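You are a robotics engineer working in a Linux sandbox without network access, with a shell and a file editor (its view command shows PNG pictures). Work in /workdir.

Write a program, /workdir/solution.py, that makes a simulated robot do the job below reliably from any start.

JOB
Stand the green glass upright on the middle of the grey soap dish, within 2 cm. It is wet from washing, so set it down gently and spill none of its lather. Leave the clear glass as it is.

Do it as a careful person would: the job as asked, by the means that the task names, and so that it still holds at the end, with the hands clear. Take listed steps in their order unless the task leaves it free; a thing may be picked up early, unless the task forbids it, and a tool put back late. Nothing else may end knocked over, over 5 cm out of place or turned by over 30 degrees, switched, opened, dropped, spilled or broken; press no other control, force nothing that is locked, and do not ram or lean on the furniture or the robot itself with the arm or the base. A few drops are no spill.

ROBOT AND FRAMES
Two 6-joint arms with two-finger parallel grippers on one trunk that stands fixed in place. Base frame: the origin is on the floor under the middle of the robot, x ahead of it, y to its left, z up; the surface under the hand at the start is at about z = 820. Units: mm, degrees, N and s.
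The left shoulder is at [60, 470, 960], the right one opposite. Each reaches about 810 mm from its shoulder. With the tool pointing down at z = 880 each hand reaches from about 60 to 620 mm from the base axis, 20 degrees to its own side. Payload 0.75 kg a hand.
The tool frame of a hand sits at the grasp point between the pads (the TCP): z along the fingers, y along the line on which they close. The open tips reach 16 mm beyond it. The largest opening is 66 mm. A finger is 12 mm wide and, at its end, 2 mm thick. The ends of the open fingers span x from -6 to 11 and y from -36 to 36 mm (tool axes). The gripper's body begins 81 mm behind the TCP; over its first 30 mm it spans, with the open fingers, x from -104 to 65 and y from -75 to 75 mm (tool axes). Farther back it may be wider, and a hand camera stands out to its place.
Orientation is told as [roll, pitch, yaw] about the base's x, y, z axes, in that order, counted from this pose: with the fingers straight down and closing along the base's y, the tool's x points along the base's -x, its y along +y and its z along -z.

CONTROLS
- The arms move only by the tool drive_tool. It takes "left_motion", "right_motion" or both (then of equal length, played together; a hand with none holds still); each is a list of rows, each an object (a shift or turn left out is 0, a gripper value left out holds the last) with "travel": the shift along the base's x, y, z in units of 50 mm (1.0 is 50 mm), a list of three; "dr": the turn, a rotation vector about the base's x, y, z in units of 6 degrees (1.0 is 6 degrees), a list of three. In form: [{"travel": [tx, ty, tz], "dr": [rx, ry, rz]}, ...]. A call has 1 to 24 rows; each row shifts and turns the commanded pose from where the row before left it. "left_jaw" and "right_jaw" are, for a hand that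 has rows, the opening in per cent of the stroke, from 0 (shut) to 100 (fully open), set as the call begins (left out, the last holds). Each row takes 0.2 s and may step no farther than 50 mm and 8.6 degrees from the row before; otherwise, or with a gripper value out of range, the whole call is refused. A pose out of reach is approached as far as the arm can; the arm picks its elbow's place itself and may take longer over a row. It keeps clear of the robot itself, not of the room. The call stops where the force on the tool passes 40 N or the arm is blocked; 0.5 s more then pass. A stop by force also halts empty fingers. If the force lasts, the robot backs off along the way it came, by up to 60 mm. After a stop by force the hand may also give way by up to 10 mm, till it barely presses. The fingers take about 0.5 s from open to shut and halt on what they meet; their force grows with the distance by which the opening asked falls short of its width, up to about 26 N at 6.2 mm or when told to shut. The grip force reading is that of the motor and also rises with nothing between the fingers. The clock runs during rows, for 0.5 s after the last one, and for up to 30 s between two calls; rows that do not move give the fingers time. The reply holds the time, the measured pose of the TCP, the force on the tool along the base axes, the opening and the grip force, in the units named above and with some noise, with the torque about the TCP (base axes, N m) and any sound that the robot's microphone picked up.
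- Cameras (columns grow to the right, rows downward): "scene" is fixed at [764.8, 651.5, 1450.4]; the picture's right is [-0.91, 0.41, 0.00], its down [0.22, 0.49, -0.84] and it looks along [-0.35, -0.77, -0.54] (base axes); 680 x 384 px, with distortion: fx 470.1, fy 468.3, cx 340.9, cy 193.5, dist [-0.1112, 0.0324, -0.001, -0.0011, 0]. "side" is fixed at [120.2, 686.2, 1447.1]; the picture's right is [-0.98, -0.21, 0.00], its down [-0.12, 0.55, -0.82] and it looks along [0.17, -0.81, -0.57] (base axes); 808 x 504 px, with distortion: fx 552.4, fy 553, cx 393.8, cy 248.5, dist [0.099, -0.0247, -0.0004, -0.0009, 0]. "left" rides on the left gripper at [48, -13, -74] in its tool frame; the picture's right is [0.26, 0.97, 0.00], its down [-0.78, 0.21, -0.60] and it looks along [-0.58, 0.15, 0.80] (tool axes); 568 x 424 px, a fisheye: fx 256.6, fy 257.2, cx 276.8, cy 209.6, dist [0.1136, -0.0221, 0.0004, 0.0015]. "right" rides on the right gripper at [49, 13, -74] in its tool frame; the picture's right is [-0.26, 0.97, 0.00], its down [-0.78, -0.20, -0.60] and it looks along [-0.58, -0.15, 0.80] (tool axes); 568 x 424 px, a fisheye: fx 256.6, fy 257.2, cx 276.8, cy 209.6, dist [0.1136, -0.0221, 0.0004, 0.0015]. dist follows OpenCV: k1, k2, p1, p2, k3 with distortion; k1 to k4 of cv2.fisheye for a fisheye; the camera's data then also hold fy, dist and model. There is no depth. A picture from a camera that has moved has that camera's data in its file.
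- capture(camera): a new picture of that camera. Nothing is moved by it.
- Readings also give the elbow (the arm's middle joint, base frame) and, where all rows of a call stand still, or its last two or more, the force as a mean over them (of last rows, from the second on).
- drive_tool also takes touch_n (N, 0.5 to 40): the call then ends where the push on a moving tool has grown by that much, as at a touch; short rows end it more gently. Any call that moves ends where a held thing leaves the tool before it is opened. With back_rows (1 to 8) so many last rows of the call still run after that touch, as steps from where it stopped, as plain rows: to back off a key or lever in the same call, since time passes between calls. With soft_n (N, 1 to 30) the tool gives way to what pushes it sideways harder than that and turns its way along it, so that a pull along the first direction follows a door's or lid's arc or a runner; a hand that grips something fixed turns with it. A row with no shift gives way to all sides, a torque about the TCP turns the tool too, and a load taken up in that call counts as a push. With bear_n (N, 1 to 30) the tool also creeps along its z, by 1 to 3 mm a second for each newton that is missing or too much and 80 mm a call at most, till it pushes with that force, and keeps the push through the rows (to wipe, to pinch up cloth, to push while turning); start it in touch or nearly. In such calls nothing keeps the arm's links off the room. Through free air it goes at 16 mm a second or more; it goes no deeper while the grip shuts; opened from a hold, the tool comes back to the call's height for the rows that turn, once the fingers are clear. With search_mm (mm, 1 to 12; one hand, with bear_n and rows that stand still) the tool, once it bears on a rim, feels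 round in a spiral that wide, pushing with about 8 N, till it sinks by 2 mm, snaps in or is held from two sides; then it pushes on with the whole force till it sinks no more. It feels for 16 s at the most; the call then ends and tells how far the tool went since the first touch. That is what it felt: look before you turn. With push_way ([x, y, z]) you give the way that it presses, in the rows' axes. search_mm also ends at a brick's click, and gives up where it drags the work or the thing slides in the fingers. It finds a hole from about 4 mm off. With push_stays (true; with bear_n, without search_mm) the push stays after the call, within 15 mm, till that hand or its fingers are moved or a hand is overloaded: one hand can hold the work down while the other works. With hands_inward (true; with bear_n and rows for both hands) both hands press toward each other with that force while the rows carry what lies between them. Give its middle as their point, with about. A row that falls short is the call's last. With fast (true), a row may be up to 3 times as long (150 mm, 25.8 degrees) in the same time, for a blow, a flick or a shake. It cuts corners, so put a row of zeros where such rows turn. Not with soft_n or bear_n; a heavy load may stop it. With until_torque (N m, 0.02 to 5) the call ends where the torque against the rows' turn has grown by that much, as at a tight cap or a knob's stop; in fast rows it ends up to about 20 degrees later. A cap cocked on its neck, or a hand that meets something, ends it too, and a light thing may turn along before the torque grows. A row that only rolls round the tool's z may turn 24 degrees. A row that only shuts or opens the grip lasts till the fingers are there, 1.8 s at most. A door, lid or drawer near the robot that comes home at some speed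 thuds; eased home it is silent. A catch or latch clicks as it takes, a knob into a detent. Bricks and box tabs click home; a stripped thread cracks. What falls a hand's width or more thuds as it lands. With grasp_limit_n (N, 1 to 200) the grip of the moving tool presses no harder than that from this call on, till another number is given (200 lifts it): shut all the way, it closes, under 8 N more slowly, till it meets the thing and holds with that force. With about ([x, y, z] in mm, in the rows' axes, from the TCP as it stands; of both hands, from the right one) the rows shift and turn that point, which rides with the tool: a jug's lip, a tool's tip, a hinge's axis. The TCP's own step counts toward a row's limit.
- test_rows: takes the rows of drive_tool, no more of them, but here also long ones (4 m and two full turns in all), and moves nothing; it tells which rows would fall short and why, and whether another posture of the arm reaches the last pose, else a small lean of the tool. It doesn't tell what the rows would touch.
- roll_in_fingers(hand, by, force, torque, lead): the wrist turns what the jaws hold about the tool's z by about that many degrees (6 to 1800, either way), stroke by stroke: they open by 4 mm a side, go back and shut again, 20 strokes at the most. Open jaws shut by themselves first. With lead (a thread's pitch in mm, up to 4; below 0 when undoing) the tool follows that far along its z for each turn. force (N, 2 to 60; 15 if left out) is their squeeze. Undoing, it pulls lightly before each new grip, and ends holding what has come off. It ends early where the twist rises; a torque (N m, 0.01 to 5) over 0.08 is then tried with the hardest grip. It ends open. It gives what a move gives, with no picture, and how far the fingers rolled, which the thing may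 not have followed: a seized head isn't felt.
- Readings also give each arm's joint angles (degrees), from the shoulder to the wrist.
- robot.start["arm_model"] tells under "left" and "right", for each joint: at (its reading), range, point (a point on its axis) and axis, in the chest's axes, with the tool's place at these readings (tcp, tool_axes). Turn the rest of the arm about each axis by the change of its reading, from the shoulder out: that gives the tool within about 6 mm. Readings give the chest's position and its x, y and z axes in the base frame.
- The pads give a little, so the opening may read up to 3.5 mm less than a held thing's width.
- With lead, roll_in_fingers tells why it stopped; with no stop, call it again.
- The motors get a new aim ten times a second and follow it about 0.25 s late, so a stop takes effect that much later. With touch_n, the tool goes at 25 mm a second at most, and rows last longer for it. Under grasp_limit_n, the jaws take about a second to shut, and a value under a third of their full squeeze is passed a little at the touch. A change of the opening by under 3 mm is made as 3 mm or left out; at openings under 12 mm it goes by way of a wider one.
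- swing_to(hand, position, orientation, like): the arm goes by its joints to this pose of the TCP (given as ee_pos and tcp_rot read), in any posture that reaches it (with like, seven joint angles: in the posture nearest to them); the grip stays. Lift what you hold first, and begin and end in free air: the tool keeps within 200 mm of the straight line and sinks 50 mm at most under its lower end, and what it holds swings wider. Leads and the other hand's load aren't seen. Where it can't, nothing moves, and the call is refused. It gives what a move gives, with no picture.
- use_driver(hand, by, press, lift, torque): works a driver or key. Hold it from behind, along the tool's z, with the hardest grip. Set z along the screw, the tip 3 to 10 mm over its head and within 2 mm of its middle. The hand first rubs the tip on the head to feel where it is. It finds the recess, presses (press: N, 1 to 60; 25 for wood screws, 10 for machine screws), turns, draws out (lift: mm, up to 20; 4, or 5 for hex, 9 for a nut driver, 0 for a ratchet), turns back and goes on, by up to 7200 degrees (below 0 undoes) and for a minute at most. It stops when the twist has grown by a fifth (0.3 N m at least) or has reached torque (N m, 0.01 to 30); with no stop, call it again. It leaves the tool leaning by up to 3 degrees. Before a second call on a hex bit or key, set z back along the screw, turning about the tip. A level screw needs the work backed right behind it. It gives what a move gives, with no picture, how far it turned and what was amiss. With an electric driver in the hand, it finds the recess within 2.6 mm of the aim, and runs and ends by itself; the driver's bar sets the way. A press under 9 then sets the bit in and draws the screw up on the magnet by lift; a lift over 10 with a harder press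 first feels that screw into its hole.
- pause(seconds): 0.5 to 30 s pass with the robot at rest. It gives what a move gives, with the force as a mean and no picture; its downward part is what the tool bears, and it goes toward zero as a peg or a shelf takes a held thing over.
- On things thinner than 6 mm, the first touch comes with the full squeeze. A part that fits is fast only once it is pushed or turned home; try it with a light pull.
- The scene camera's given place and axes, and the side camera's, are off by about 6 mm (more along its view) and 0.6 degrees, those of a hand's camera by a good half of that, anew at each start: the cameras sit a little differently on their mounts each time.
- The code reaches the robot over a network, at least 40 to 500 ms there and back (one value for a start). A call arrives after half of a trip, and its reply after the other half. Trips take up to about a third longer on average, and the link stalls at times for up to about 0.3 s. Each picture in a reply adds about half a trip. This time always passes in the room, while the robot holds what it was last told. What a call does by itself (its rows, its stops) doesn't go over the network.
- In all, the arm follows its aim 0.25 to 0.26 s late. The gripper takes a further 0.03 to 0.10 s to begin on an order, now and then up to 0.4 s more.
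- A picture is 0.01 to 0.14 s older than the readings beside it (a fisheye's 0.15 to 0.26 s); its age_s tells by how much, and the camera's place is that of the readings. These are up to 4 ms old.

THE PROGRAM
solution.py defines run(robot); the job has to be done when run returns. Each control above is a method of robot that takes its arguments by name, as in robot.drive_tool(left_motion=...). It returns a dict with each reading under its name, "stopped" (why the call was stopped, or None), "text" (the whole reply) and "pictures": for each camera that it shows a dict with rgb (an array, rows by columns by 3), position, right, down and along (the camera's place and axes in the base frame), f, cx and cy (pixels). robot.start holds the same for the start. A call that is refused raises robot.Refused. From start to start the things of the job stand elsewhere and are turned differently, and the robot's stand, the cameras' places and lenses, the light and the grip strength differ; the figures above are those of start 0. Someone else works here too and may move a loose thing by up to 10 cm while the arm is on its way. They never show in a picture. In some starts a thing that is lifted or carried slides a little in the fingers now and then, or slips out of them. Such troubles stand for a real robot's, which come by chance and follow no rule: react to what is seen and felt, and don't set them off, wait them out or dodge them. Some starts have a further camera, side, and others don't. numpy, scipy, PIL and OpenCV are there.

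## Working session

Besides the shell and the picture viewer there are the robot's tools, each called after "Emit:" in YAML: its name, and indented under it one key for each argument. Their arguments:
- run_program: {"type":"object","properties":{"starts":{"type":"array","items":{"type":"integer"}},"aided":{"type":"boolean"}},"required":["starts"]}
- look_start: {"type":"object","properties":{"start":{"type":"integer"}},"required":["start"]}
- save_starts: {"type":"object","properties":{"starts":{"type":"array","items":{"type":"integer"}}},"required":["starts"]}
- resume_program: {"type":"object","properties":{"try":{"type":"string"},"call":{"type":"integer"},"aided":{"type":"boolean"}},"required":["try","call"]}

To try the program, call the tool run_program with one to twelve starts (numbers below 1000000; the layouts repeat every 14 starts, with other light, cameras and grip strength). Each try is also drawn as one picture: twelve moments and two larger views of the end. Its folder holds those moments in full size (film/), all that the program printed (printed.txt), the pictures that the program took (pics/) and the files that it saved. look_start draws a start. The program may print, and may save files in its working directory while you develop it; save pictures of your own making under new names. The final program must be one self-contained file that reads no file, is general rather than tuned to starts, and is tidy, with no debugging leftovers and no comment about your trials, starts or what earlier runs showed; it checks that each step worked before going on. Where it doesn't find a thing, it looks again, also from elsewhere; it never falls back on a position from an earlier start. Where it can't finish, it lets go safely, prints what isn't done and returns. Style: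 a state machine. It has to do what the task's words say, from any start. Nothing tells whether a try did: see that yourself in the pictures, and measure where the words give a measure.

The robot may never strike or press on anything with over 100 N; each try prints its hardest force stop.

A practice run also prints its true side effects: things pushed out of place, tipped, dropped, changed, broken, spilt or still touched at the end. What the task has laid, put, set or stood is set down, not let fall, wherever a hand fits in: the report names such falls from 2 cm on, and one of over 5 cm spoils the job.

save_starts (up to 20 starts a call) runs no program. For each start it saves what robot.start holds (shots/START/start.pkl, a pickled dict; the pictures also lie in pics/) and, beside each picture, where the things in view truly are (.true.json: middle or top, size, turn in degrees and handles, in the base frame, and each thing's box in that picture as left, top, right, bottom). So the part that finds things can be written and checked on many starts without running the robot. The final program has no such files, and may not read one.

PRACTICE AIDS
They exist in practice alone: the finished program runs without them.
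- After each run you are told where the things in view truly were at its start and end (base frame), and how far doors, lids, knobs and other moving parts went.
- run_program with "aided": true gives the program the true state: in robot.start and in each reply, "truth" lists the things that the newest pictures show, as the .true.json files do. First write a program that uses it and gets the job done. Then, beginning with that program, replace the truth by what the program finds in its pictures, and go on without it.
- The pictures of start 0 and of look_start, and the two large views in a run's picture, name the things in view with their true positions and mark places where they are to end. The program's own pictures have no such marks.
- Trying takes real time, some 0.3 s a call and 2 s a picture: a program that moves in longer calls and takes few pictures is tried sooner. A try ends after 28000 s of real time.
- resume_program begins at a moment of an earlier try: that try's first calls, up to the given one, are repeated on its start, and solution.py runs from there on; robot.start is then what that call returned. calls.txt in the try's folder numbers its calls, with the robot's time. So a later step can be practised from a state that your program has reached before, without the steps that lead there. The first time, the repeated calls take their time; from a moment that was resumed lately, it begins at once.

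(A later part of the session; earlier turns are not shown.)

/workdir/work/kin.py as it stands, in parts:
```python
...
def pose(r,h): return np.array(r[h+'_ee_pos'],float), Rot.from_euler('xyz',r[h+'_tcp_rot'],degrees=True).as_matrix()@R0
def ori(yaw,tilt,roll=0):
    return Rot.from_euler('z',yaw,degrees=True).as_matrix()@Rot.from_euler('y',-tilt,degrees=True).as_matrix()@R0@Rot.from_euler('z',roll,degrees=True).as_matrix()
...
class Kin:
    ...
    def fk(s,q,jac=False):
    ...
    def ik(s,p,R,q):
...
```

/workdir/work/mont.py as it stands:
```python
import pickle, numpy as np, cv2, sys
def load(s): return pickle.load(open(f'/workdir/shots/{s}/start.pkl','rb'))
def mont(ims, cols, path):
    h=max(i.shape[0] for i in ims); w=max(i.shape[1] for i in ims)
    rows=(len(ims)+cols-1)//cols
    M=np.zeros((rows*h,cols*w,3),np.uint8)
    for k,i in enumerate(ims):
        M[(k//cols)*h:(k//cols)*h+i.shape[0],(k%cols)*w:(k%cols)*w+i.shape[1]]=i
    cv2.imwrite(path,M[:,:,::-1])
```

Emit:
run_program:
  starts: [1]

```text
start 1: the program ran to its end; ended at 156 s after 194 calls; force stops 0; side effects: none; picture: runs/004_start1/film.png
truly, at the start (base frame, mm): glass middle [686.0, -400.0, 857.0], turned 21.0 degrees; soap dish middle [320.0, 156.0, 832.0], turned 82.0 degrees; microfibre cloth middle [534.0, -427.0, 827.0], its own corners [[467.0, -348.0, 821.0], [465.0, -361.0, 823.0], [461.0, -359.0, 827.0], [472.0, -351.0, 831.0]], 27% lying open; white lid middle [585.0, 445.0, 1030.0], turned -60.0 degrees; water bottle middle [585.0, 445.0, 926.0], turned -60.0 degrees
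truly, at the end (base frame, mm): glass middle [686.0, -400.0, 857.0], turned 21.0 degrees; soap dish middle [320.0, 156.0, 832.0], turned 82.0 degrees; glass middle [685.0, -512.0, 862.0], turned -90.0 degrees; microfibre cloth middle [534.0, -427.0, 827.0], its own corners [[467.0, -348.0, 821.0], [465.0, -361.0, 823.0], [461.0, -359.0, 827.0], [472.0, -351.0, 831.0]], 27% lying open; foam soap pump middle [840.0, -503.0, 980.0], slid to -0.0 (shut 0.0, open 15.0); foam soap bottle middle [837.0, -507.0, 884.0], turned -134.0 degrees; socket lid middle [816.0, -633.0, 995.0], turned to -0.0 degrees (shut 0.0, open 100.0); shower gel cap middle [944.0, -415.0, 1014.0], turned -178.0 degrees; mouthwash cap middle [949.0, -347.0, 1009.0], turned -118.0 degrees; aloe shower gel bottle middle [944.0, -415.0, 918.0], turned -178.0 degrees; lemon mouthwash bottle middle [949.0, -347.0, 914.0], turned -118.0 degrees; notice card middle [477.0, -620.0, 820.0], turned -90.0 degrees; water bottle middle [585.0, 445.0, 926.0], turned -60.0 degrees; tap lever middle [859.0, -94.0, 970.0], turned to -0.0 degrees (shut 0.0, open 25.0); white lid middle [585.0, 445.0, 1030.0], turned -60.0 degrees; temperature lever middle [872.0, -93.0, 953.0], turned to -3.0 degrees (shut -45.0, open 45.0)
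truly, parts that move: foam soap pump slides from 0 (shut) to 15 (open) mm: -0 at the start, -0 to -0 on the way, -0 at the end; socket lid turns from 0 (shut) to 100 (open) degrees: -0 at the start, -0 to -0 on the way, -0 at the end; tap lever turns from 0 (shut) to 25 (open) degrees: -0 at the start, -0 to -0 on the way, -0 at the end; temperature lever turns from -45 (shut) to 45 (open) degrees: -3 at the start, -3 to -3 on the way, -3 at the end; drain stopper turns from 0 (shut) to 90 (open) degrees: 90 at the start, 90 to 90 on the way, 90 at the end; top right drawer slides from 0 (shut) to 380 (open) mm: 0 at the start, 0 to 0 on the way, 0 at the end
```

```bash
cd /workdir; python3 -c "
import sys; sys.path.insert(0,'work')
from kin import *; import pickle
np.set_printoptions(precision=1,suppress=True,linewidth=200)
st,log=pickle.load(open('runs/004_start1/log.pkl','rb'))
K={h:Kin(st,h) for h in ('left','right')}
row={}
for h,tag,c,r in log:
    q=np.array(r[h+'_joint angles'])[J]; qc,e=K[h].ik(*c,q); p,R=pose(r,h); pf,Rf=K[h].fk(q)
    if isinstance(tag,tuple): row.setdefault((h,tag[0]),[]).append((q-qc)[tag[0]])
    elif h=='right' or tag=='': print(h,tag,'cmd',c[0][2].round(1),'p',p,'dq',q-qc,'fkerr',pf-p,r[h+'_contact_force'])
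print([1,2,3,4,3,2,1,0,-1,-2,-1,0])
for k,v in row.items(): print(k,np.array(v))
"
```

```text
right  cmd 990.0 p [ 635.4 -378.8  988.4] dq [-0.1 -0.5  0.8  1.1  0.2 -1.1] fkerr [ 0.5 -0.6  0.1] [-17.1, -2.4, -1.9]
right down cmd 987.0 p [ 638.6 -380.9  984.6] dq [-0.4 -0.   0.2  1.7  0.2 -1.8] fkerr [-0.1 -0.   0.3] [3.3, -0.4, 4.5]
right down cmd 984.0 p [ 639.1 -381.   984.3] dq [-0.4 -0.1 -0.1  1.6  0.2 -1.6] fkerr [ 0.5 -0.1 -0.1] [5.9, 0.9, 5.9]
right down cmd 981.0 p [ 639.8 -380.7  983.4] dq [-0.4 -0.2 -0.   1.6  0.1 -1.7] fkerr [-0.2 -0.3 -0.7] [4.0, 1.7, 7.0]
right down cmd 978.0 p [ 639.8 -380.7  982.3] dq [-0.4 -0.4 -0.1  1.7  0.2 -1.6] fkerr [-0.  -0.1 -0.2] [3.2, 0.8, 6.5]
right down cmd 975.0 p [ 639.8 -380.6  979.7] dq [-0.4 -0.4 -0.2  1.7  0.2 -1.7] fkerr [ 0.2 -0.3  0.3] [3.6, -0.6, 6.8]
right down cmd 972.0 p [ 639.9 -380.9  976.9] dq [-0.4 -0.4 -0.2  1.7  0.3 -1.7] fkerr [-0.1  0.  -0.2] [3.2, 0.5, 7.3]
right down cmd 969.0 p [ 639.1 -380.6  974. ] dq [-0.4 -0.6  0.1  1.8  0.2 -1.8] fkerr [-0.2 -0.3 -0.3] [3.1, -0.1, 6.5]
right down cmd 966.0 p [ 639.  -380.9  971. ] dq [-0.4 -0.6  0.1  1.7  0.2 -1.8] fkerr [ 0.1 -0.2 -0.4] [3.9, 0.2, 7.4]
right down cmd 963.0 p [ 639.1 -380.8  967.6] dq [-0.4 -0.6  0.1  1.8  0.2 -1.8] fkerr [ 0.1 -0.2 -0.1] [3.9, 0.5, 7.4]
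right down cmd 960.0 p [ 639.2 -380.7  964.7] dq [-0.4 -0.5  0.1  1.8  0.2 -1.8] fkerr [ 0.  -0.4 -0.3] [3.5, -0.1, 7.7]
right down cmd 957.0 p [ 639.3 -380.8  962.1] dq [-0.4 -0.5 -0.   1.8  0.2 -1.9] fkerr [ 0.4 -0.3 -0. ] [3.4, 0.4, 6.9]
right down cmd 954.0 p [ 638.4 -380.6  958.7] dq [-0.4 -0.7  0.3  1.8  0.2 -2. ] fkerr [ 0.  -0.6  0.2] [4.0, 0.2, 7.6]
right up cmd 957.0 p [ 638.3 -380.6  958.4] dq [-0.4 -0.5  0.6  1.8 -0.3 -1.8] fkerr [ 0.1 -0.6  0.5] [-3.7, -0.7, 1.4]
right up cmd 960.0 p [ 637.1 -381.1  957.2] dq [-0.4 -0.2  0.9  1.7 -0.3 -1.7] fkerr [ 0.  -0.4 -0.5] [-10.1, -1.2, -1.5]
right up cmd 963.0 p [ 636.2 -381.2  956.6] dq [-0.4 -0.1  1.2  1.6 -0.5 -1.6] fkerr [ 0.1 -0.5 -0.5] [-10.8, -0.8, -3.2]
right up cmd 966.0 p [ 635.7 -381.4  956.7] dq [-0.4  0.1  1.3  1.5 -0.5 -1.5] fkerr [ 0.2 -0.5 -0.3] [-13.9, -1.7, -4.3]
right up cmd 969.0 p [ 635.9 -381.4  958.1] dq [-0.4  0.3  1.2  1.5 -0.4 -1.4] fkerr [ 0.1 -0.4 -0.2] [-9.3, -1.5, -5.1]
right up cmd 972.0 p [ 636.7 -381.2  961. ] dq [-0.4  0.5  1.   1.5 -0.4 -1.5] fkerr [ 0.1 -0.4 -0.6] [-11.8, -1.8, -6.2]
right up cmd 975.0 p [ 636.4 -381.3  961.4] dq [-0.4  0.6  1.1  1.5 -0.5 -1.4] fkerr [ 0.2 -0.4  0.6] [-10.1, -2.1, -6.3]
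right up cmd 978.0 p [ 636.2 -381.1  962.8] dq [-0.4  0.7  1.2  1.6 -0.4 -1.5] fkerr [ 0.  -0.4  0. ] [-8.2, -2.0, -6.1]
right up cmd 981.0 p [ 636.5 -381.1  964.3] dq [-0.4  0.9  1.1  1.5 -0.3 -1.5] fkerr [-0.1 -0.5  0.1] [-8.0, -1.0, -6.9]
right up cmd 984.0 p [ 637.  -380.9  966.8] dq [-0.4  1.   0.9  1.6 -0.4 -1.5] fkerr [ 0.4 -0.4  0.3] [-6.9, -0.6, -7.8]
right up cmd 987.0 p [ 637.1 -380.8  968. ] dq [-0.4  1.2  1.   1.5 -0.4 -1.4] fkerr [ 0.2 -0.6  0.2] [-6.6, -1.8, -7.2]
right up cmd 990.0 p [ 637.1 -381.   969.6] dq [-0.4  1.3  1.1  1.4 -0.4 -1.3] fkerr [ 0.1 -0.6 -0.3] [-4.9, -0.9, -8.6]
left  cmd 950.0 p [349.6 179.4 945.6] dq [-0.4  1.3 -1.   1.   1.4 -0.9] fkerr [0.2 0.2 0.2] [12.2, -12.9, 0.3]
[1, 2, 3, 4, 3, 2, 1, 0, -1, -2, -1, 0]
('right', 0) [-0.6 -0.6 -0.5 -0.4 -0.2 -0.3 -0.4 -0.2 -0.3 -0.2 -0.4 -0.5]
('right', 1) [-0.7 -0.8 -0.6 -0.5  0.5  1.5  2.2  2.1  1.9  2.   1.   0. ]
('right', 2) [0.2 0.2 0.1 0.3 1.  1.2 1.  1.3 1.1 1.2 0.4 0.5]
('right', 3) [1.2 1.5 1.2 1.5 1.4 1.9 1.5 2.  1.9 2.  1.4 1.5]
('right', 4) [-0.3 -1.  -0.9 -0.3  0.3  0.3 -0.2  0.4  0.5  0.2 -0.7 -0.3]
('right', 5) [-1.8 -1.9 -2.3 -1.9 -1.3 -1.4 -1.6 -1.5 -1.9 -1.5 -1.9 -1.7]
('left', 0) [-1.  -0.8 -1.  -1.1 -0.4 -0.5 -0.3 -0.2 -0.2 -0.2 -0.6 -0.7]
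('left', 1) [-0.1 -1.1 -1.1 -1.2 -0.2  0.8  1.4  1.5  1.5  1.3  0.3 -0.7]
('left', 2) [-1.1 -1.2 -1.  -0.8 -0.  -0.1 -0.2  0.1 -0.  -0.2 -0.9 -0.7]
('left', 3) [0.7 1.1 1.  1.  1.3 1.5 1.6 1.6 1.7 1.3 0.8 1.2]
('left', 4) [0.9 0.6 0.8 0.7 1.7 1.3 1.3 1.6 1.6 1.4 0.9 0.5]
('left', 5) [-1.1 -1.1 -1.2 -1.2 -0.9 -1.1 -0.7 -0.7 -0.7 -0.9 -1.2 -1.5]
```

```bash
cd /workdir; python3 -c "
import sys; sys.path.insert(0,'work')
from mont import *; from cam import *
def crop(f,cx,cy,h):
    im=cv2.imread(f)[:,:,::-1]; im=cv2.copyMakeBorder(im,200,200,200,200,0)[cy-h+200:cy+h+200,cx-h+200:cx+h+200]
    im=cv2.resize(im,(560,560),interpolation=cv2.INTER_CUBIC); return (255*(im/255.)**0.6).astype(np.uint8)
d='runs/003_start1/pics/'
ims=[crop(d+'008_right.png',285,150,80),crop(d+'010_right.png',225,130,100),crop(d+'019_right.png',320,175,90),crop('shots/0/pics/000_left.png',425,80,80),crop('shots/1/pics/000_left.png',400,90,90),crop('shots/2/pics/000_side.png',400,250,250)]
mont(ims,3,'work/o.png')
"
```

```text
(no output)
```

View /workdir/work/o.png

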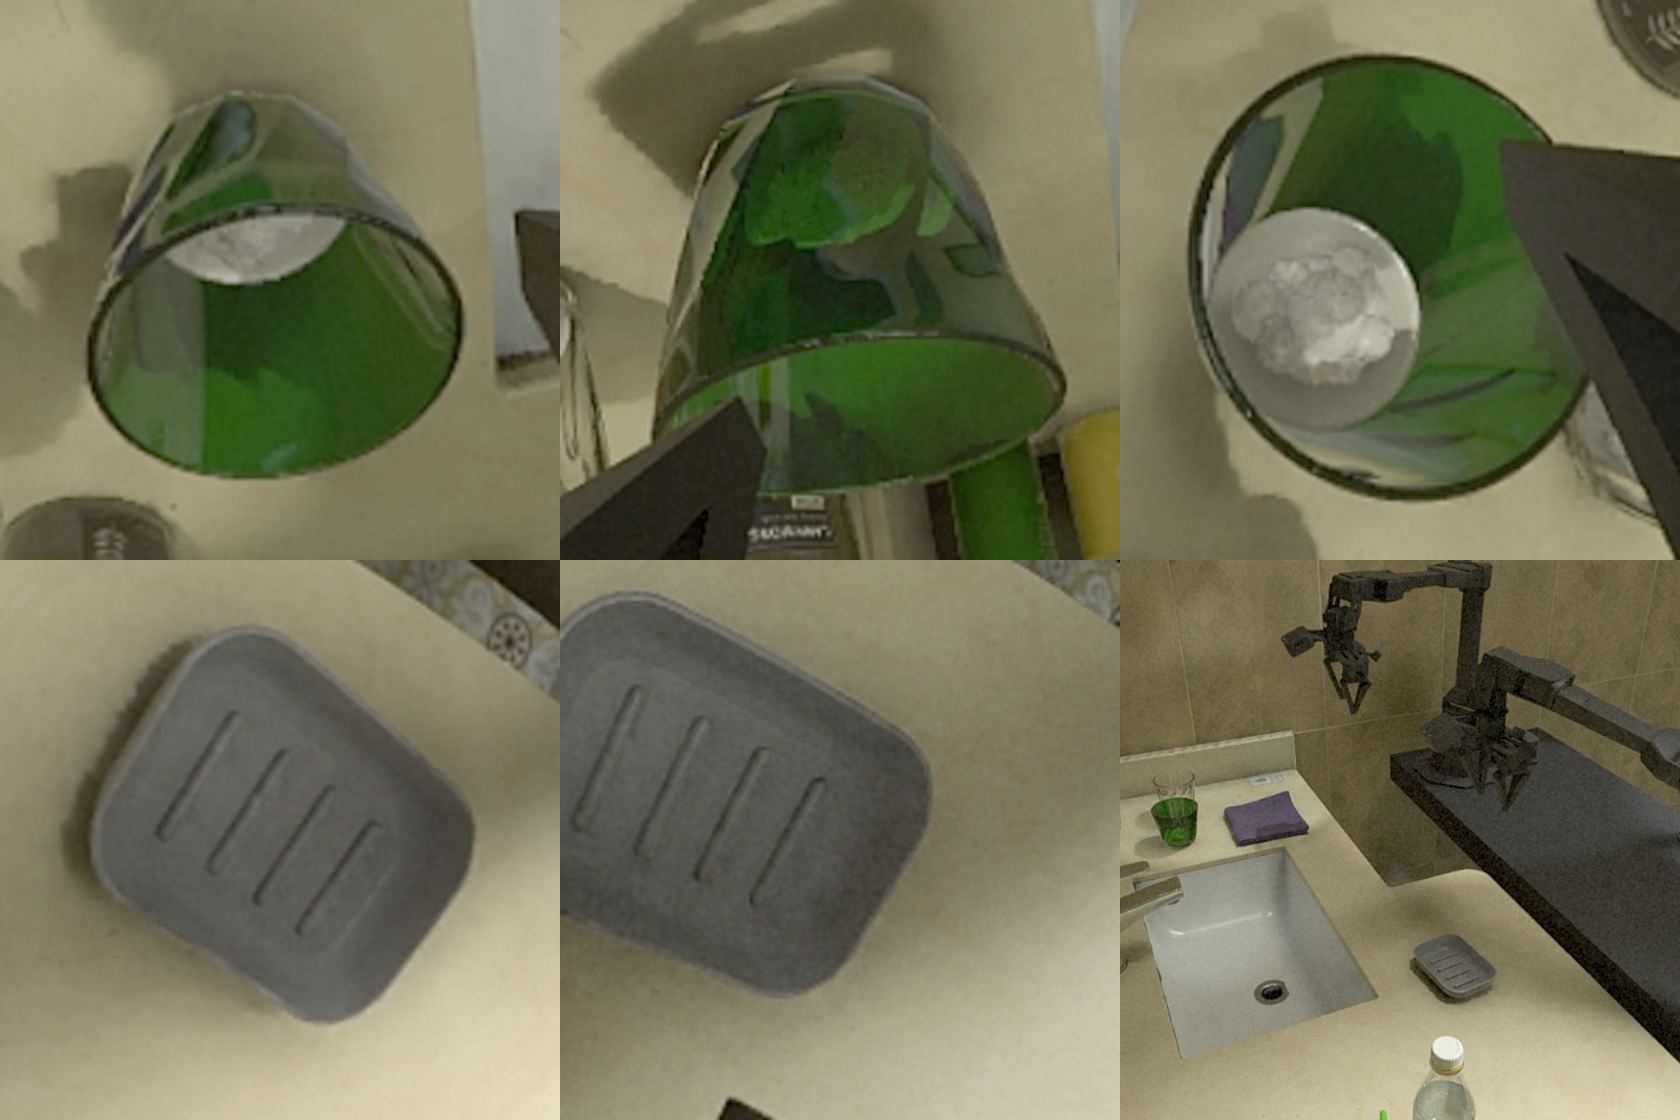

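```bash
cd /workdir; cat > work/arm.py <<'E'
HALF=np.array([0.2,1.25,0.45,0.2,0.3,0.2])
def rv(R): return Rot.from_matrix(R).as_rotvec(degrees=True)
def rot(v): return Rot.from_rotvec(v,degrees=True).as_matrix()
class Arm:
    def __init__(s,robot,h,log):
        s.robot=robot; s.h=h; s.K=Kin(robot.start,h); s.log=log
        s.read(robot.start); s.cmd=(s.p.copy(),s.R.copy()); s.qc=s.q.copy(); s.mid=np.zeros(6)
    def read(s,r):
        s.r=r; s.p,s.R=pose(r,s.h); s.q,_=s.K.ik(s.p,s.R,np.array(r[s.h+'_joint angles'])[J]); s.w=r[s.h+'_gripper_width']
    def send(s,poses,**kw):
        rows=[]; p0,R0_=s.cmd
        for p,R in poses:
            rows.append({'travel':list((p-p0)/50),'dr':list(rv(R@R0_.T)/6)}); p0,R0_=p,R
        r=s.robot.drive_tool(**{s.h+'_motion':rows},**kw); s.cmd=(p0,R0_); s.read(r); s.log.append(('move',s.h,s.cmd,r)); return r
    def go(s,p,R,step=20,astep=4,**kw):
        d=p-s.p; w=rv(R@s.R.T); n=int(min(24,max(1,np.ceil(max(np.linalg.norm(d)/step,np.linalg.norm(w)/astep)))))
        q=s.q.copy(); off=s.qc-s.q; poses=[]; sign=np.zeros(6); q0=s.q.copy()
        for i in range(1,n+1):
            qn,e=s.K.ik(s.p+d*i/n,rot(w*i/n)@s.R,q)
            if e>1: print('ik fail',e)
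            dq=qn-q; q=qn
            off=np.clip(off+dq*6,s.mid-HALF,s.mid+HALF); sign=np.where(np.abs(dq)>0.03,np.sign(dq),sign)
            poses.append(s.K.fk(q+off))
        s.qc=q+off
        r=s.send(poses,**kw)
        o=s.qc-s.q; moved=(np.abs(s.q-q0)>0.25)&(sign!=0)&(np.abs(off-s.mid)>HALF*0.99)
        s.mid=np.where(moved,o-sign*HALF,np.clip(s.mid,o-HALF,o+HALF))
        print(s.h,'go err',np.round(s.p-p,1),np.round(rv(s.R@R.T),1),'mid',np.round(s.mid,1),r['stopped'] or '')
        return r
    def settle(s,p,R,tol=1.5,n=4,**kw):
        for i in range(n):
            s.go(p,R,**kw)
            if np.linalg.norm(s.p-p)<tol and np.linalg.norm(rv(s.R@R.T))<1: break
    def jaw(s,v,n=3,**kw):
        return s.send([s.cmd]*n,**{s.h+'_jaw':v},**kw)
def pinch(c,az,tilt,side,depth=14,slope=9,r=40):
    """az: outward direction of the wall; side +1: tool y points outward"""
    u=np.array([np.cos(np.radians(az)),np.sin(np.radians(az)),0]); up=np.array([0,0,1.])
    a=np.radians(slope); n=u*np.cos(a)-up*np.sin(a); dn=-(up*np.cos(a)+u*np.sin(a)); t=np.cross(u,up)
    z=dn*np.cos(np.radians(tilt))+t*np.sin(np.radians(tilt)); y=n*side
    return np.array(c)+u*r+dn*depth, np.column_stack([np.cross(y,z),y,z])
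E
cat work/kin.py work/arm.py > solution.py; cat >> solution.py <<'E'
import pickle
def run(robot):
    log=[]; Z=np.array([0,0,1.])
    A={h:Arm(robot,h,log) for h in ('left','right')}
    def cap(c):
        r=robot.capture(camera=c); log.append(('cap',c,{h:(a.p,a.R,a.w) for h,a in A.items()},r))
        for t in r['truth']:
            if t['name']=='glass' and t['size'][2]==75: print('  truth',c,t['centre'],t['tilt'],t['foot_top_z'],t['yaw']); G[:]=t['centre']
        return r
    G=np.array([t for t in robot.start['truth'] if t['name']=='glass' and t['size'][2]==75][0]['centre'])
    Dc=np.array([t for t in robot.start['truth'] if t['name']=='soap dish'][0]['centre'])
    def down(a,z):
        p=a.p.copy(); R=a.R.copy()
        while p[2]>z:
            p=p-3*Z; a.send([(a.cmd[0]-3*Z,a.cmd[1])]); print('   dn',np.round(p[2],1),np.round(a.p,1),a.r[a.h+'_contact_force'],a.w)
        a.qc,_=a.K.ik(*a.cmd,a.qc)
    try:
        a=A['right']; L=A['left']
        L.go(np.array([330,300,1000.]),ori(-40,0))
        p,R=pinch([G[0],G[1],895],100,40,1,r=38)
        a.jaw(55,1)
        a.settle(p-R[:,2]*50+10*Z,R); cap('right')
        a.settle(p,R,step=10); cap('right'); cap('scene')
        a.jaw(0,6,grasp_limit_n=200); print('w',a.w,a.r['right_gripper_force'],a.p-p); cap('right')
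        a.settle(p+45*Z,R,step=8,n=2); print('w',a.w); cap('right'); cap('scene')
        R2=rot([0,0,45])@R; off=rot([0,0,45])@(p-[G[0],G[1],820])
        a.go(np.array([470,-350,865])+rot([0,0,10])@(p-[G[0],G[1],820])*0+off,rot([0,0,15])@R); cap('right')
        a.go(np.array([420,-10,865])+off,R2)
        a.settle(np.array([420,-10,840])+off,R2,n=2); cap('right'); cap('scene'); print('w',a.w)
        down(a,p[2]-15); cap('right')
        a.jaw(50,4); print(a.p); cap('right')
        a.go(a.p-a.R[:,2]*50+10*Z,a.R,step=10); cap('right')
        a.go(np.array([330,-250,1000.]),ori(40,10)); cap('right')
        a=L
        p,R=pinch([G[0],G[1],895],125,0,-1,r=40,depth=16)
        a.jaw(55,1)
        a.settle(p-R[:,2]*50,R); cap('left')
        a.settle(p,R,step=10); cap('left')
        a.jaw(0,6); print('w',a.w,a.r['left_gripper_force'],a.p-p); cap('left')
        off=p-[G[0],G[1],820]
        a.settle(p+45*Z,R,step=8,n=2); print('w',a.w); cap('left'); cap('scene')
        a.settle(np.array([Dc[0],Dc[1],860])+off,R); cap('left')
        a.settle(np.array([Dc[0],Dc[1],845])+off,R,n=1); cap('left')
        down(a,p[2]+9-15); cap('left'); cap('right')
        a.jaw(50,4); print(a.p); cap('left')
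        a.go(a.p-a.R[:,2]*60,a.R,step=10); cap('left'); cap('scene')
    finally:
        pickle.dump((robot.start,log),open('log.pkl','wb'))
E
cat > work/show.py <<'E'
import sys; sys.path.insert(0,'/workdir/work')
from mont import *
import glob
d=sys.argv[1]; cams=sys.argv[2].split(','); sc=float(sys.argv[3]) if len(sys.argv)>3 else 0.7
lo,hi=(int(sys.argv[4]),int(sys.argv[5])) if len(sys.argv)>5 else (1,9999)
ims=[]
for f in sorted(glob.glob(glob.glob(f'/workdir/runs/{d}*')[0]+'/pics/*.png')):
    n=f.split('/')[-1][:-4]
    if n.split('_')[1] in cams and lo<=int(n.split('_')[0])<=hi:
        im=cv2.imread(f)[:,:,::-1]; im=cv2.resize((255*(im/255.)**0.7).astype(np.uint8),None,fx=sc,fy=sc,interpolation=cv2.INTER_AREA); cv2.putText(im,n,(3,15),0,0.5,(255,255,0),1); ims.append(im)
mont(ims,max(1,int(1700/ims[0].shape[1])),'/workdir/work/o.png')
E
```

```text
(no output)
```

Emit:
run_program:
  starts: [1]
  aided: true

```text
start 1: the program crashed; ended at 39 s after 40 calls; force stops 0; side effects: glass green is still touched; picture: runs/005_start1/film.png
truly, at the start (base frame, mm): glass middle [686.0, -400.0, 857.0], turned 21.0 degrees; soap dish middle [320.0, 156.0, 832.0], turned 82.0 degrees; microfibre cloth middle [534.0, -427.0, 827.0], its own corners [[467.0, -348.0, 821.0], [465.0, -361.0, 823.0], [461.0, -359.0, 827.0], [472.0, -351.0, 831.0]], 27% lying open; white lid middle [585.0, 445.0, 1030.0], turned -60.0 degrees; water bottle middle [585.0, 445.0, 926.0], turned -60.0 degrees
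truly, at the end (base frame, mm): glass middle [433.0, -12.0, 857.0], turned 79.0 degrees; soap dish middle [320.0, 156.0, 832.0], turned 82.0 degrees; white lid middle [585.0, 445.0, 1030.0], turned -60.0 degrees; water bottle middle [585.0, 445.0, 926.0], turned -60.0 degrees; drain stopper middle [628.0, -98.0, 669.0], turned to 90.0 degrees (shut 0.0, open 90.0); top right drawer middle [431.0, 420.0, 664.0], slid to 0.0 (shut 0.0, open 380.0); dish soap pump middle [673.0, 499.0, 991.0], slid to -0.0 (shut 0.0, open 15.0); dish soap bottle middle [675.0, 505.0, 889.0], turned -70.0 degrees; paper bag middle [572.0, 647.0, 881.0]
truly, parts that move: top right drawer slides from 0 (shut) to 380 (open) mm: 0 at the start, 0 to 0 on the way, 0 at the end; dish soap pump slides from 0 (shut) to 15 (open) mm: -0 at the start, -0 to -0 on the way, -0 at the end; foam soap pump slides from 0 (shut) to 15 (open) mm: -0 at the start, -0 to -0 on the way, -0 at the end; socket lid turns from 0 (shut) to 100 (open) degrees: -0 at the start, -0 to -0 on the way, -0 at the end; tap lever turns from 0 (shut) to 25 (open) degrees: -0 at the start, -0 to -0 on the way, -0 at the end; temperature lever turns from -45 (shut) to 45 (open) degrees: -3 at the start, -3 to -3 on the way, -3 at the end; drain stopper turns from 0 (shut) to 90 (open) degrees: 90 at the start, 90 to 90 on the way, 90 at the end
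-0.6 -1.4 -6.1] [ 0.3  0.7 -0.2] mid [ 0.4 -1.2 -0.9 -2.3  0.5  2.1] 
right go err [ 0.8 -0.8  0.7] [-0.   0.  -0.3] mid [ 0.4 -1.3 -0.9 -2.1  0.2  1.8] 
w 4.0
  truth right [694.0, -407.0, 885.0] 5 [844.0, 926.0] 27.0
  truth scene [694.0, -407.0, 886.0] 5 [845.0, 927.0] 27.0
right go err [ 1.2  4.  13.3] [ 0.9 -1.3  0.8] mid [ 0.2  0.3 -0.4 -5.8  0.   5.8] 
  truth right [457.0, -363.0, 896.0] 6 [853.0, 939.0] 48.0
right go err [  3.8  -4.5 -11.8] [-0.6 -0.5 -1.3] mid [ 0.4 -0.6 -1.3 -1.8  0.9  1.5] 
right go err [0.1 1.8 1.9] [ 0.1 -0.2  0.3] mid [ 0.4 -0.6 -1.  -1.9  0.8  1.9] 
right go err [-0.2  2.   1.5] [ 0.2 -0.3  0.4] mid [ 0.3 -0.6 -0.7 -1.9  0.8  2.2] 
  truth right [421.0, -11.0, 859.0] 4 [818.0, 900.0] 80.0
  truth scene [421.0, -11.0, 859.0] 4 [818.0, 900.0] 80.0
w 2.4
   dn 899.7 [379.6  11.9 902.6] [1.7, 6.7, 7.4] 2.8
   dn 896.7 [380.   12.  902.6] [-1.0, 1.1, 8.6] 2.8
   dn 893.7 [380.5  12.7 902.4] [-2.3, 0.5, 10.3] 2.8
   dn 890.7 [380.7  13.9 901.5] [-1.2, 3.7, 11.9] 2.8
   dn 887.7 [381.1  14.9 900.9] [0.0, 5.3, 12.5] 2.8
   dn 884.7 [380.7  15.6 900.5] [-0.4, 6.6, 13.5] 2.8
   dn 881.7 [380.9  15.9 900.4] [0.5, 7.7, 17.1] 2.8
   dn 878.7 [381.6  16.3 900.3] [-0.9, 1.8, 17.3] 2.8
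   dn 875.7 [382.   16.8 900.2] [-1.8, 2.9, 19.6] 2.8
   dn 872.7 [382.2  17.3 900.4] [-4.3, 0.1, 21.5] 2.8
   dn 869.7 [382.7  17.7 900.4] [-3.7, 0.3, 23.5] 2.8
   dn 866.7 [383.1  18.  900.3] [-6.6, -2.6, 25.4] 2.8
   dn 863.7 [383.5  18.5 900.3] [-6.0, -3.4, 26.4] 2.8
  truth right [423.0, -8.0, 857.0] 1 [820.0, 895.0] 78.0
[380.4  21.9 898.2]
  truth right [433.0, -12.0, 857.0] 1 [820.0, 895.0] 79.0
Traceback (most recent call last):
  File "solution.py", line 104, in run
    a.go(a.p-a.R[:,2]*50+10*Z,a.R,step=10); cap('right')
    ~~~~^^^^^^^^^^^^^^^^^^^^^^^^^^^^^^^^^^
  File "solution.py", line 56, in go
    r=s.send(poses,**kw)
  File "solution.py", line 45, in send
    r=s.robot.drive_tool(**{s.h+'_motion':rows},**kw); s.cmd=(p0,R0_); s.read(r); s.log.append(('move',s.h,s.cmd,r)); return r
Refused: row 1 steps farther than a row can; nothing moved
```

```bash
cd /workdir; head -22 runs/005_start1/printed.txt; python3 work/show.py 005 right 0.74
```

```text
left go err [ 0.5 -0.7  5.1] [-1.   0.7  0.1] mid [ 0.7  0.   1.  -0.8 -1.1  0.8] 
right go err [ -3.6  -1.  -12.7] [0.2 1.4 0.7] mid [ 0.4 -0.7 -0.9 -2.1  0.5  2.3] 
right go err [-0.2  0.8 -2.8] [-0.1  0.1 -0.3] mid [ 0.2 -0.9 -0.9 -1.2  0.6  1.2] 
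right go err [ 0.2 -0.7  0.9] [ 0.2  0.2 -0.1] mid [ 0.3 -0.9 -0.7 -1.9  0.3  1.7] 
  truth right [686.0, -400.0, 857.0] 0 [820.0, 895.0] 21.0
right go err [ 0.  -0.5  1.7] [ 0.  -0.3  0. ] mid [ 0.4 -0.7 -0.9 -1.7  0.6  1.6] 
right go err [0.1 0.  0. ] [-0.1 -0.   0.1] mid [ 0.4 -0.7 -0.9 -1.7  0.6  1.8] 
  truth right [686.0, -400.0, 857.0] 0 [820.0, 895.0] 21.0
  truth scene [686.0, -400.0, 857.0] 0 [820.0, 895.0] 21.0
w 6.8 20.6 [ 0.51832691  0.73411562 -0.17236323]
  truth right [684.0, -404.0, 859.0] 4 [818.0, 900.0] 14.0
right go err [-0.6 -1.4 -6.1] [ 0.3  0.7 -0.2] mid [ 0.4 -1.2 -0.9 -2.3  0.5  2.1] 
right go err [ 0.8 -0.8  0.7] [-0.   0.  -0.3] mid [ 0.4 -1.3 -0.9 -2.1  0.2  1.8] 
w 4.0
  truth right [694.0, -407.0, 885.0] 5 [844.0, 926.0] 27.0
  truth scene [694.0, -407.0, 886.0] 5 [845.0, 927.0] 27.0
right go err [ 1.2  4.  13.3] [ 0.9 -1.3  0.8] mid [ 0.2  0.3 -0.4 -5.8  0.   5.8] 
  truth right [457.0, -363.0, 896.0] 6 [853.0, 939.0] 48.0
right go err [  3.8  -4.5 -11.8] [-0.6 -0.5 -1.3] mid [ 0.4 -0.6 -1.3 -1.8  0.9  1.5] 
right go err [0.1 1.8 1.9] [ 0.1 -0.2  0.3] mid [ 0.4 -0.6 -1.  -1.9  0.8  1.9] 
right go err [-0.2  2.   1.5] [ 0.2 -0.3  0.4] mid [ 0.3 -0.6 -0.7 -1.9  0.8  2.2] 
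  truth right [421.0, -11.0, 859.0] 4 [818.0, 900.0] 80.0
```

View /workdir/work/o.png

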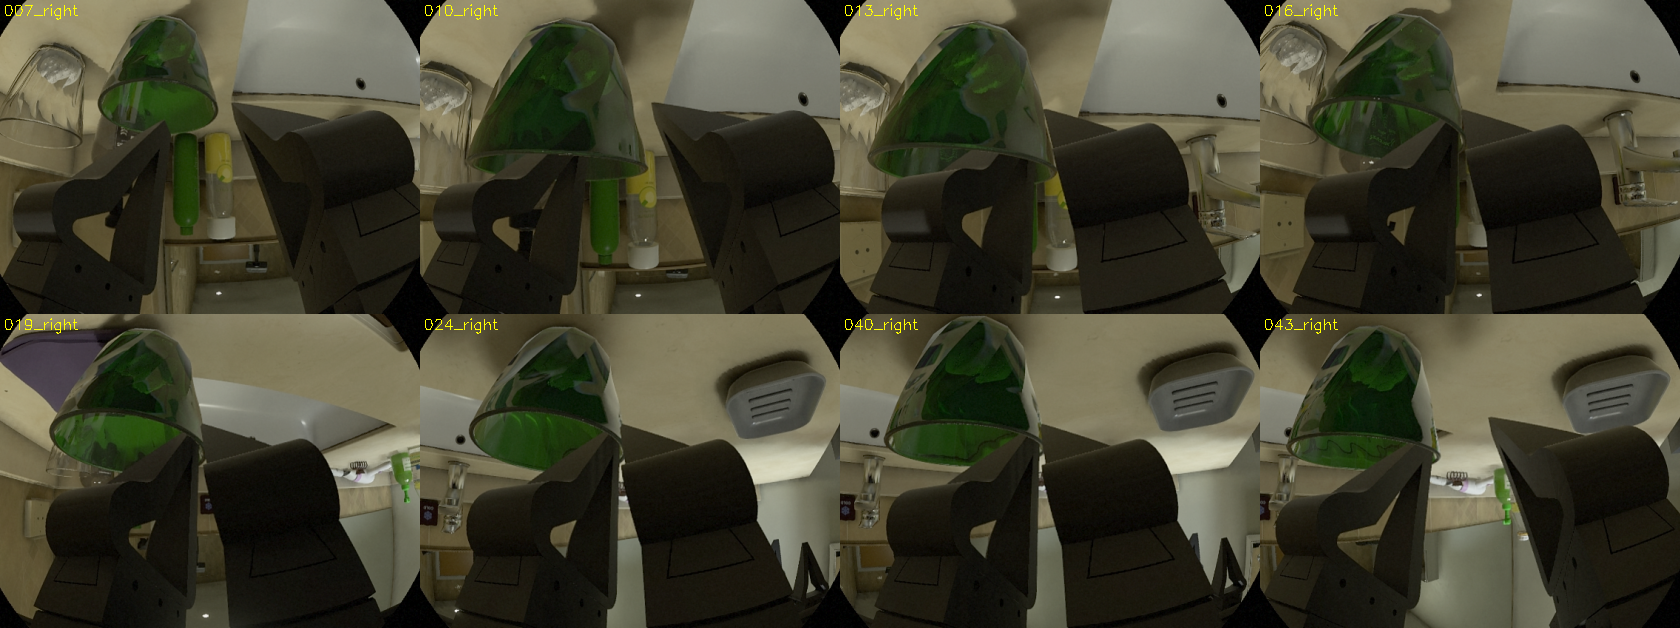

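```bash
cd /workdir; python3 - <<'E'
s=open('work/arm.py').read()
s=s.replace("""        for p,R in poses:
            rows.append({'travel':list((p-p0)/50),'dr':list(rv(R@R0_.T)/6)}); p0,R0_=p,R
""","""        for p,R in poses:
            d=p-p0; w=rv(R@R0_.T); k=int(max(1,np.ceil(max(np.linalg.norm(d)/48,np.linalg.norm(w)/8.3))))
            rows+=[{'travel':list(d/50/k),'dr':list(w/6/k)}]*k; p0,R0_=p,R
""").replace("min(24,","min(21,").replace("        print(s.h,'go err'","        if VERB: print(s.h,'go err'")
open('work/arm.py','w').write("VERB=False\n"+s)
E
cat work/kin.py work/arm.py > solution.py; cat >> solution.py <<'E'
import pickle
def run(robot):
    log=[]; Z=np.array([0,0,1.])
    A={h:Arm(robot,h,log) for h in ('left','right')}
    a=A['right']
    def cap(c,tag=''):
        r=robot.capture(camera=c); log.append(('cap',c,{h:(a.p,a.R,a.w) for h,a in A.items()},r))
        for t in r['truth']:
            if t['name']=='glass' and t['size'][2]==75:
                G[:]=t['centre']; print('  ',tag,'t',a.r['time_s'],t['centre'],'tilt',t['tilt'],'in hand',np.round(a.R.T@(G-a.p)),'dz',round(G[2]-a.p[2],1),'w',a.w,a.r['right_gripper_force'])
        return r
    G=np.array([t for t in robot.start['truth'] if t['name']=='glass' and t['size'][2]==75][0]['centre'])
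    try:
        for az,tilt,depth in [(180,0,22),(135,20,22),(118,38,20)]:
            p,R=pinch([G[0],G[1],895],az+8,tilt,1,r=40,depth=depth)
            print('variant',az,tilt,depth,'wrist',np.linalg.norm(p-200*R[:,2]-[60,-470,960]))
            if np.linalg.norm(p-200*R[:,2]-[60,-470,960])>600: continue
            a.jaw(55,1)
            a.settle(p-R[:,2]*60,R)
            a.settle(p,R,step=10); cap('right','in')
            a.jaw(0,6); cap('right','shut')
            a.settle(p+25*Z,R,step=5,n=2); cap('right','up')
            for k in range(3):
                a.read(robot.pause(seconds=4)); cap('right','hold')
            q=a.p.copy()
            a.go(q-(G[2]-857+3)*Z,R,step=3); a.jaw(50,4); cap('right','open')
            a.go(a.p-a.R[:,2]*70,a.R,step=10); cap('right','out')
    finally:
        pickle.dump((robot.start,log),open('log.pkl','wb'))
E
```

```text
(no output)
```

Emit:
run_program:
  starts: [5,12]
  aided: true

```text
start 5: the program ran to its end; ended at 107 s after 70 calls; force stops 0; side effects: spilled 4 ml or g; something was spilt; picture: runs/006_start5/film.png
truly, at the start (base frame, mm): glass middle [671.0, -386.0, 857.0], turned 28.0 degrees; soap dish middle [324.0, 156.0, 832.0], turned 178.0 degrees; microfibre cloth middle [534.0, -427.0, 827.0], its own corners [[467.0, -348.0, 821.0], [465.0, -361.0, 823.0], [461.0, -359.0, 827.0], [472.0, -351.0, 831.0]], 27% lying open
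truly, at the end (base frame, mm): glass middle [683.0, -392.0, 857.0], turned 21.0 degrees; soap dish middle [324.0, 156.0, 832.0], turned 178.0 degrees; microfibre cloth middle [534.0, -427.0, 827.0], its own corners [[467.0, -348.0, 821.0], [465.0, -361.0, 823.0], [461.0, -359.0, 827.0], [472.0, -351.0, 831.0]], 27% lying open; glass middle [685.0, -509.0, 862.0], turned -90.0 degrees; foam soap pump middle [839.0, -500.0, 980.0], slid to -0.0 (shut 0.0, open 15.0); foam soap bottle middle [837.0, -504.0, 884.0], turned -134.0 degrees; notice card middle [477.0, -620.0, 820.0], turned -90.0 degrees; aloe shower gel bottle middle [944.0, -412.0, 918.0], turned -178.0 degrees; socket lid middle [816.0, -634.0, 995.0], turned to -0.0 degrees (shut 0.0, open 100.0); lemon mouthwash bottle middle [949.0, -344.0, 914.0], turned -118.0 degrees; shower gel cap middle [944.0, -412.0, 1014.0], turned -178.0 degrees; mouthwash cap middle [949.0, -344.0, 1009.0], turned -118.0 degrees; tap lever middle [859.0, -94.0, 970.0], turned to -0.0 degrees (shut 0.0, open 25.0); temperature lever middle [872.0, -94.0, 953.0], turned to -3.0 degrees (shut -45.0, open 45.0); drain stopper middle [628.0, -98.0, 669.0], turned to 90.0 degrees (shut 0.0, open 90.0)
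truly, parts that move: foam soap pump slides from 0 (shut) to 15 (open) mm: -0 at the start, -0 to -0 on the way, -0 at the end; socket lid turns from 0 (shut) to 100 (open) degrees: -0 at the start, -0 to -0 on the way, -0 at the end; tap lever turns from 0 (shut) to 25 (open) degrees: -0 at the start, -0 to -0 on the way, -0 at the end; drain stopper turns from 0 (shut) to 90 (open) degrees: 90 at the start, 90 to 90 on the way, 90 at the end; temperature lever turns from -45 (shut) to 45 (open) degrees: -3 at the start, -3 to -3 on the way, -3 at the end
variant 180 0 22 wrist 559.9750596534647
   in t 9.9 [671.0, -386.0, 857.0] tilt 0 in hand [ -1. -34.  21.] dz -15.8 w 36.0 0.1
   shut t 11.9 [671.0, -388.0, 858.0] tilt 2 in hand [  1. -34.  20.] dz -14.8 w 2.7 33.3
   up t 14.8 [673.0, -387.0, 883.0] tilt 3 in hand [  2. -35.  20.] dz -14.3 w 2.7 33.2
   hold t 19.4 [673.0, -386.0, 884.0] tilt 3 in hand [  1. -35.  20.] dz -14.2 w 2.7 33.0
   hold t 24.1 [673.0, -386.0, 885.0] tilt 3 in hand [  2. -35.  21.] dz -14.5 w 2.7 33.2
   hold t 28.8 [673.0, -386.0, 887.0] tilt 3 in hand [  2. -35.  20.] dz -13.5 w 2.7 33.1
   open t 34.1 [675.0, -387.0, 857.0] tilt 0 in hand [  2. -37.  22.] dz -15.4 w 32.7 0.0
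   out t 36.4 [675.0, -387.0, 857.0] tilt 0 in hand [  3. -36.  91.] dz -83.9 w 32.7 0.1
variant 135 20 22 wrist 534.8059376317791
   in t 45.0 [675.0, -387.0, 857.0] tilt 0 in hand [  8. -34.  21.] dz -16.7 w 36.8 0.1
   shut t 47.1 [675.0, -385.0, 859.0] tilt 5 in hand [  7. -34.  18.] dz -13.8 w 3.0 33.4
   up t 49.9 [677.0, -389.0, 886.0] tilt 5 in hand [  7. -34.  18.] dz -13.1 w 3.0 33.3
   hold t 54.6 [678.0, -388.0, 889.0] tilt 5 in hand [  6. -34.  18.] dz -13.4 w 3.0 33.1
   hold t 59.3 [679.0, -388.0, 892.0] tilt 6 in hand [  6. -34.  18.] dz -12.7 w 3.0 33.0
   hold t 63.9 [679.0, -387.0, 894.0] tilt 6 in hand [  6. -34.  18.] dz -12.6 w 3.0 32.8
   open t 69.4 [681.0, -390.0, 857.0] tilt 0 in hand [  7. -36.  20.] dz -15.5 w 33.0 0.0
   out t 71.5 [681.0, -390.0, 857.0] tilt 0 in hand [  6. -36.  90.] dz -80.4 w 33.0 0.0
variant 118 38 20 wrist 493.7217136565093
   in t 80.3 [681.0, -390.0, 857.0] tilt 0 in hand [ 13. -34.  18.] dz -17.1 w 36.0 0.0
   shut t 82.4 [676.0, -391.0, 859.0] tilt 5 in hand [ 17. -32.  15.] dz -16.8 w 6.8 32.9
   up t 85.0 [678.0, -391.0, 885.0] tilt 5 in hand [ 16. -33.  14.] dz -15.8 w 6.8 33.1
   hold t 89.7 [679.0, -391.0, 889.0] tilt 6 in hand [ 17. -32.  14.] dz -15.5 w 6.8 32.8
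   hold t 94.4 [680.0, -391.0, 891.0] tilt 6 in hand [ 17. -32.  14.] dz -16.3 w 6.8 32.8
   hold t 99.1 [681.0, -391.0, 894.0] tilt 6 in hand [ 16. -32.  14.] dz -15.4 w 6.8 33.5
   open t 104.5 [683.0, -392.0, 857.0] tilt 0 in hand [ 18. -34.  17.] dz -18.9 w 32.5 0.1
   out t 106.6 [683.0, -392.0, 857.0] tilt 0 in hand [ 18. -31.  88.] dz -73.2 w 32.5 0.0

start 12: the program ran to its end; ended at 116 s after 71 calls; force stops 0; side effects: spilled 4 ml or g; something was spilt; picture: runs/006_start12/film.png
truly, at the start (base frame, mm): glass middle [667.0, -365.0, 857.0], turned -92.0 degrees; soap dish middle [297.0, 150.0, 832.0], turned -27.0 degrees; microfibre cloth middle [534.0, -427.0, 827.0], its own corners [[467.0, -348.0, 821.0], [465.0, -361.0, 823.0], [461.0, -359.0, 827.0], [472.0, -351.0, 831.0]], 27% lying open
truly, at the end (base frame, mm): glass middle [667.0, -383.0, 857.0], turned -128.0 degrees; soap dish middle [297.0, 150.0, 832.0], turned -27.0 degrees; microfibre cloth middle [534.0, -427.0, 827.0], its own corners [[467.0, -348.0, 821.0], [465.0, -361.0, 823.0], [461.0, -359.0, 827.0], [472.0, -351.0, 831.0]], 27% lying open; glass middle [684.0, -533.0, 862.0], turned -90.0 degrees; foam soap pump middle [839.0, -524.0, 980.0], slid to -0.0 (shut 0.0, open 15.0); foam soap bottle middle [837.0, -528.0, 884.0], turned -134.0 degrees; notice card middle [477.0, -620.0, 820.0], turned -90.0 degrees; socket lid middle [816.0, -634.0, 995.0], turned to -0.0 degrees (shut 0.0, open 100.0); lemon mouthwash bottle middle [949.0, -368.0, 914.0], turned -118.0 degrees; aloe shower gel bottle middle [944.0, -436.0, 918.0], turned -178.0 degrees; mouthwash cap middle [949.0, -368.0, 1009.0], turned -118.0 degrees; shower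 gel cap middle [944.0, -436.0, 1014.0], turned -178.0 degrees; tap lever middle [859.0, -94.0, 970.0], turned to -0.0 degrees (shut 0.0, open 25.0); temperature lever middle [872.0, -94.0, 953.0], turned to -3.0 degrees (shut -45.0, open 45.0); drain stopper middle [628.0, -98.0, 669.0], turned to 90.0 degrees (shut 0.0, open 90.0)
truly, parts that move: foam soap pump slides from 0 (shut) to 15 (open) mm: -0 at the start, -0 to -0 on the way, -0 at the end; socket lid turns from 0 (shut) to 100 (open) degrees: -0 at the start, -0 to -0 on the way, -0 at the end; tap lever turns from 0 (shut) to 25 (open) degrees: -0 at the start, -0 to -0 on the way, -0 at the end; drain stopper turns from 0 (shut) to 90 (open) degrees: 90 at the start, 90 to 90 on the way, 90 at the end; temperature lever turns from -45 (shut) to 45 (open) degrees: -3 at the start, -3 to -3 on the way, -3 at the end
variant 180 0 22 wrist 559.2941745331582
   in t 13.7 [667.0, -365.0, 857.0] tilt 0 in hand [  0. -35.  20.] dz -14.1 w 36.0 0.0
   shut t 16.1 [668.0, -373.0, 858.0] tilt 2 in hand [  9. -34.  20.] dz -14.3 w 3.7 33.1
   up t 19.2 [670.0, -373.0, 886.0] tilt 2 in hand [  8. -34.  20.] dz -13.7 w 3.7 32.7
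   hold t 24.2 [671.0, -373.0, 889.0] tilt 2 in hand [  8. -34.  20.] dz -14.4 w 3.7 32.9
   hold t 29.2 [672.0, -373.0, 892.0] tilt 2 in hand [  8. -34.  20.] dz -13.6 w 3.7 33.2
   hold t 34.2 [672.0, -374.0, 894.0] tilt 2 in hand [  8. -33.  20.] dz -13.4 w 3.7 32.7
   open t 39.7 [672.0, -374.0, 857.0] tilt 0 in hand [  8. -34.  19.] dz -13.1 w 32.7 0.0
   out t 42.1 [672.0, -374.0, 857.0] tilt 0 in hand [  7. -32.  87.] dz -81.0 w 32.7 0.1
variant 135 20 22 wrist 533.7022947528353
   in t 51.0 [672.0, -374.0, 857.0] tilt 0 in hand [  9. -33.  21.] dz -16.9 w 36.7 0.0
   shut t 53.4 [674.0, -381.0, 859.0] tilt 4 in hand [ 12. -38.  18.] dz -14.4 w 3.6 32.5
   up t 56.5 [673.0, -379.0, 885.0] tilt 4 in hand [ 11. -37.  17.] dz -13.8 w 3.6 32.7
   hold t 61.5 [674.0, -378.0, 888.0] tilt 5 in hand [ 11. -37.  17.] dz -13.7 w 3.6 33.0
   hold t 66.5 [675.0, -378.0, 891.0] tilt 5 in hand [ 11. -38.  17.] dz -13.2 w 3.6 32.7
   hold t 71.5 [675.0, -378.0, 892.0] tilt 5 in hand [ 11. -38.  18.] dz -14.1 w 3.6 32.9
   open t 76.8 [677.0, -376.0, 857.0] tilt 0 in hand [  7. -41.  17.] dz -12.0 w 32.6 0.0
   out t 79.5 [673.0, -377.0, 857.0] tilt 0 in hand [  8. -38.  84.] dz -74.8 w 32.6 0.1
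variant 118 38 20 wrist 487.5684681530343
   in t 87.9 [672.0, -378.0, 857.0] tilt 0 in hand [ 17. -34.  18.] dz -18.9 w 36.6 0.0
   shut t 90.3 [669.0, -388.0, 859.0] tilt 3 in hand [ 25. -40.  12.] dz -17.6 w 6.8 32.9
   up t 93.4 [668.0, -388.0, 880.0] tilt 6 in hand [ 25. -38.  15.] dz -20.9 w 6.2 32.9
   hold t 98.4 [668.0, -387.0, 881.0] tilt 6 in hand [ 24. -38.  16.] dz -21.0 w 6.0 32.5
   hold t 103.4 [668.0, -387.0, 883.0] tilt 6 in hand [ 24. -38.  15.] dz -20.4 w 6.0 32.8
   hold t 108.4 [667.0, -387.0, 883.0] tilt 6 in hand [ 25. -38.  16.] dz -21.3 w 6.0 33.1
   open t 113.1 [668.0, -382.0, 857.0] tilt 0 in hand [ 23. -36.  19.] dz -22.6 w 33.1 0.0
   out t 115.9 [667.0, -383.0, 857.0] tilt 0 in hand [ 24. -36.  88.] dz -77.8 w 33.1 0.1
```

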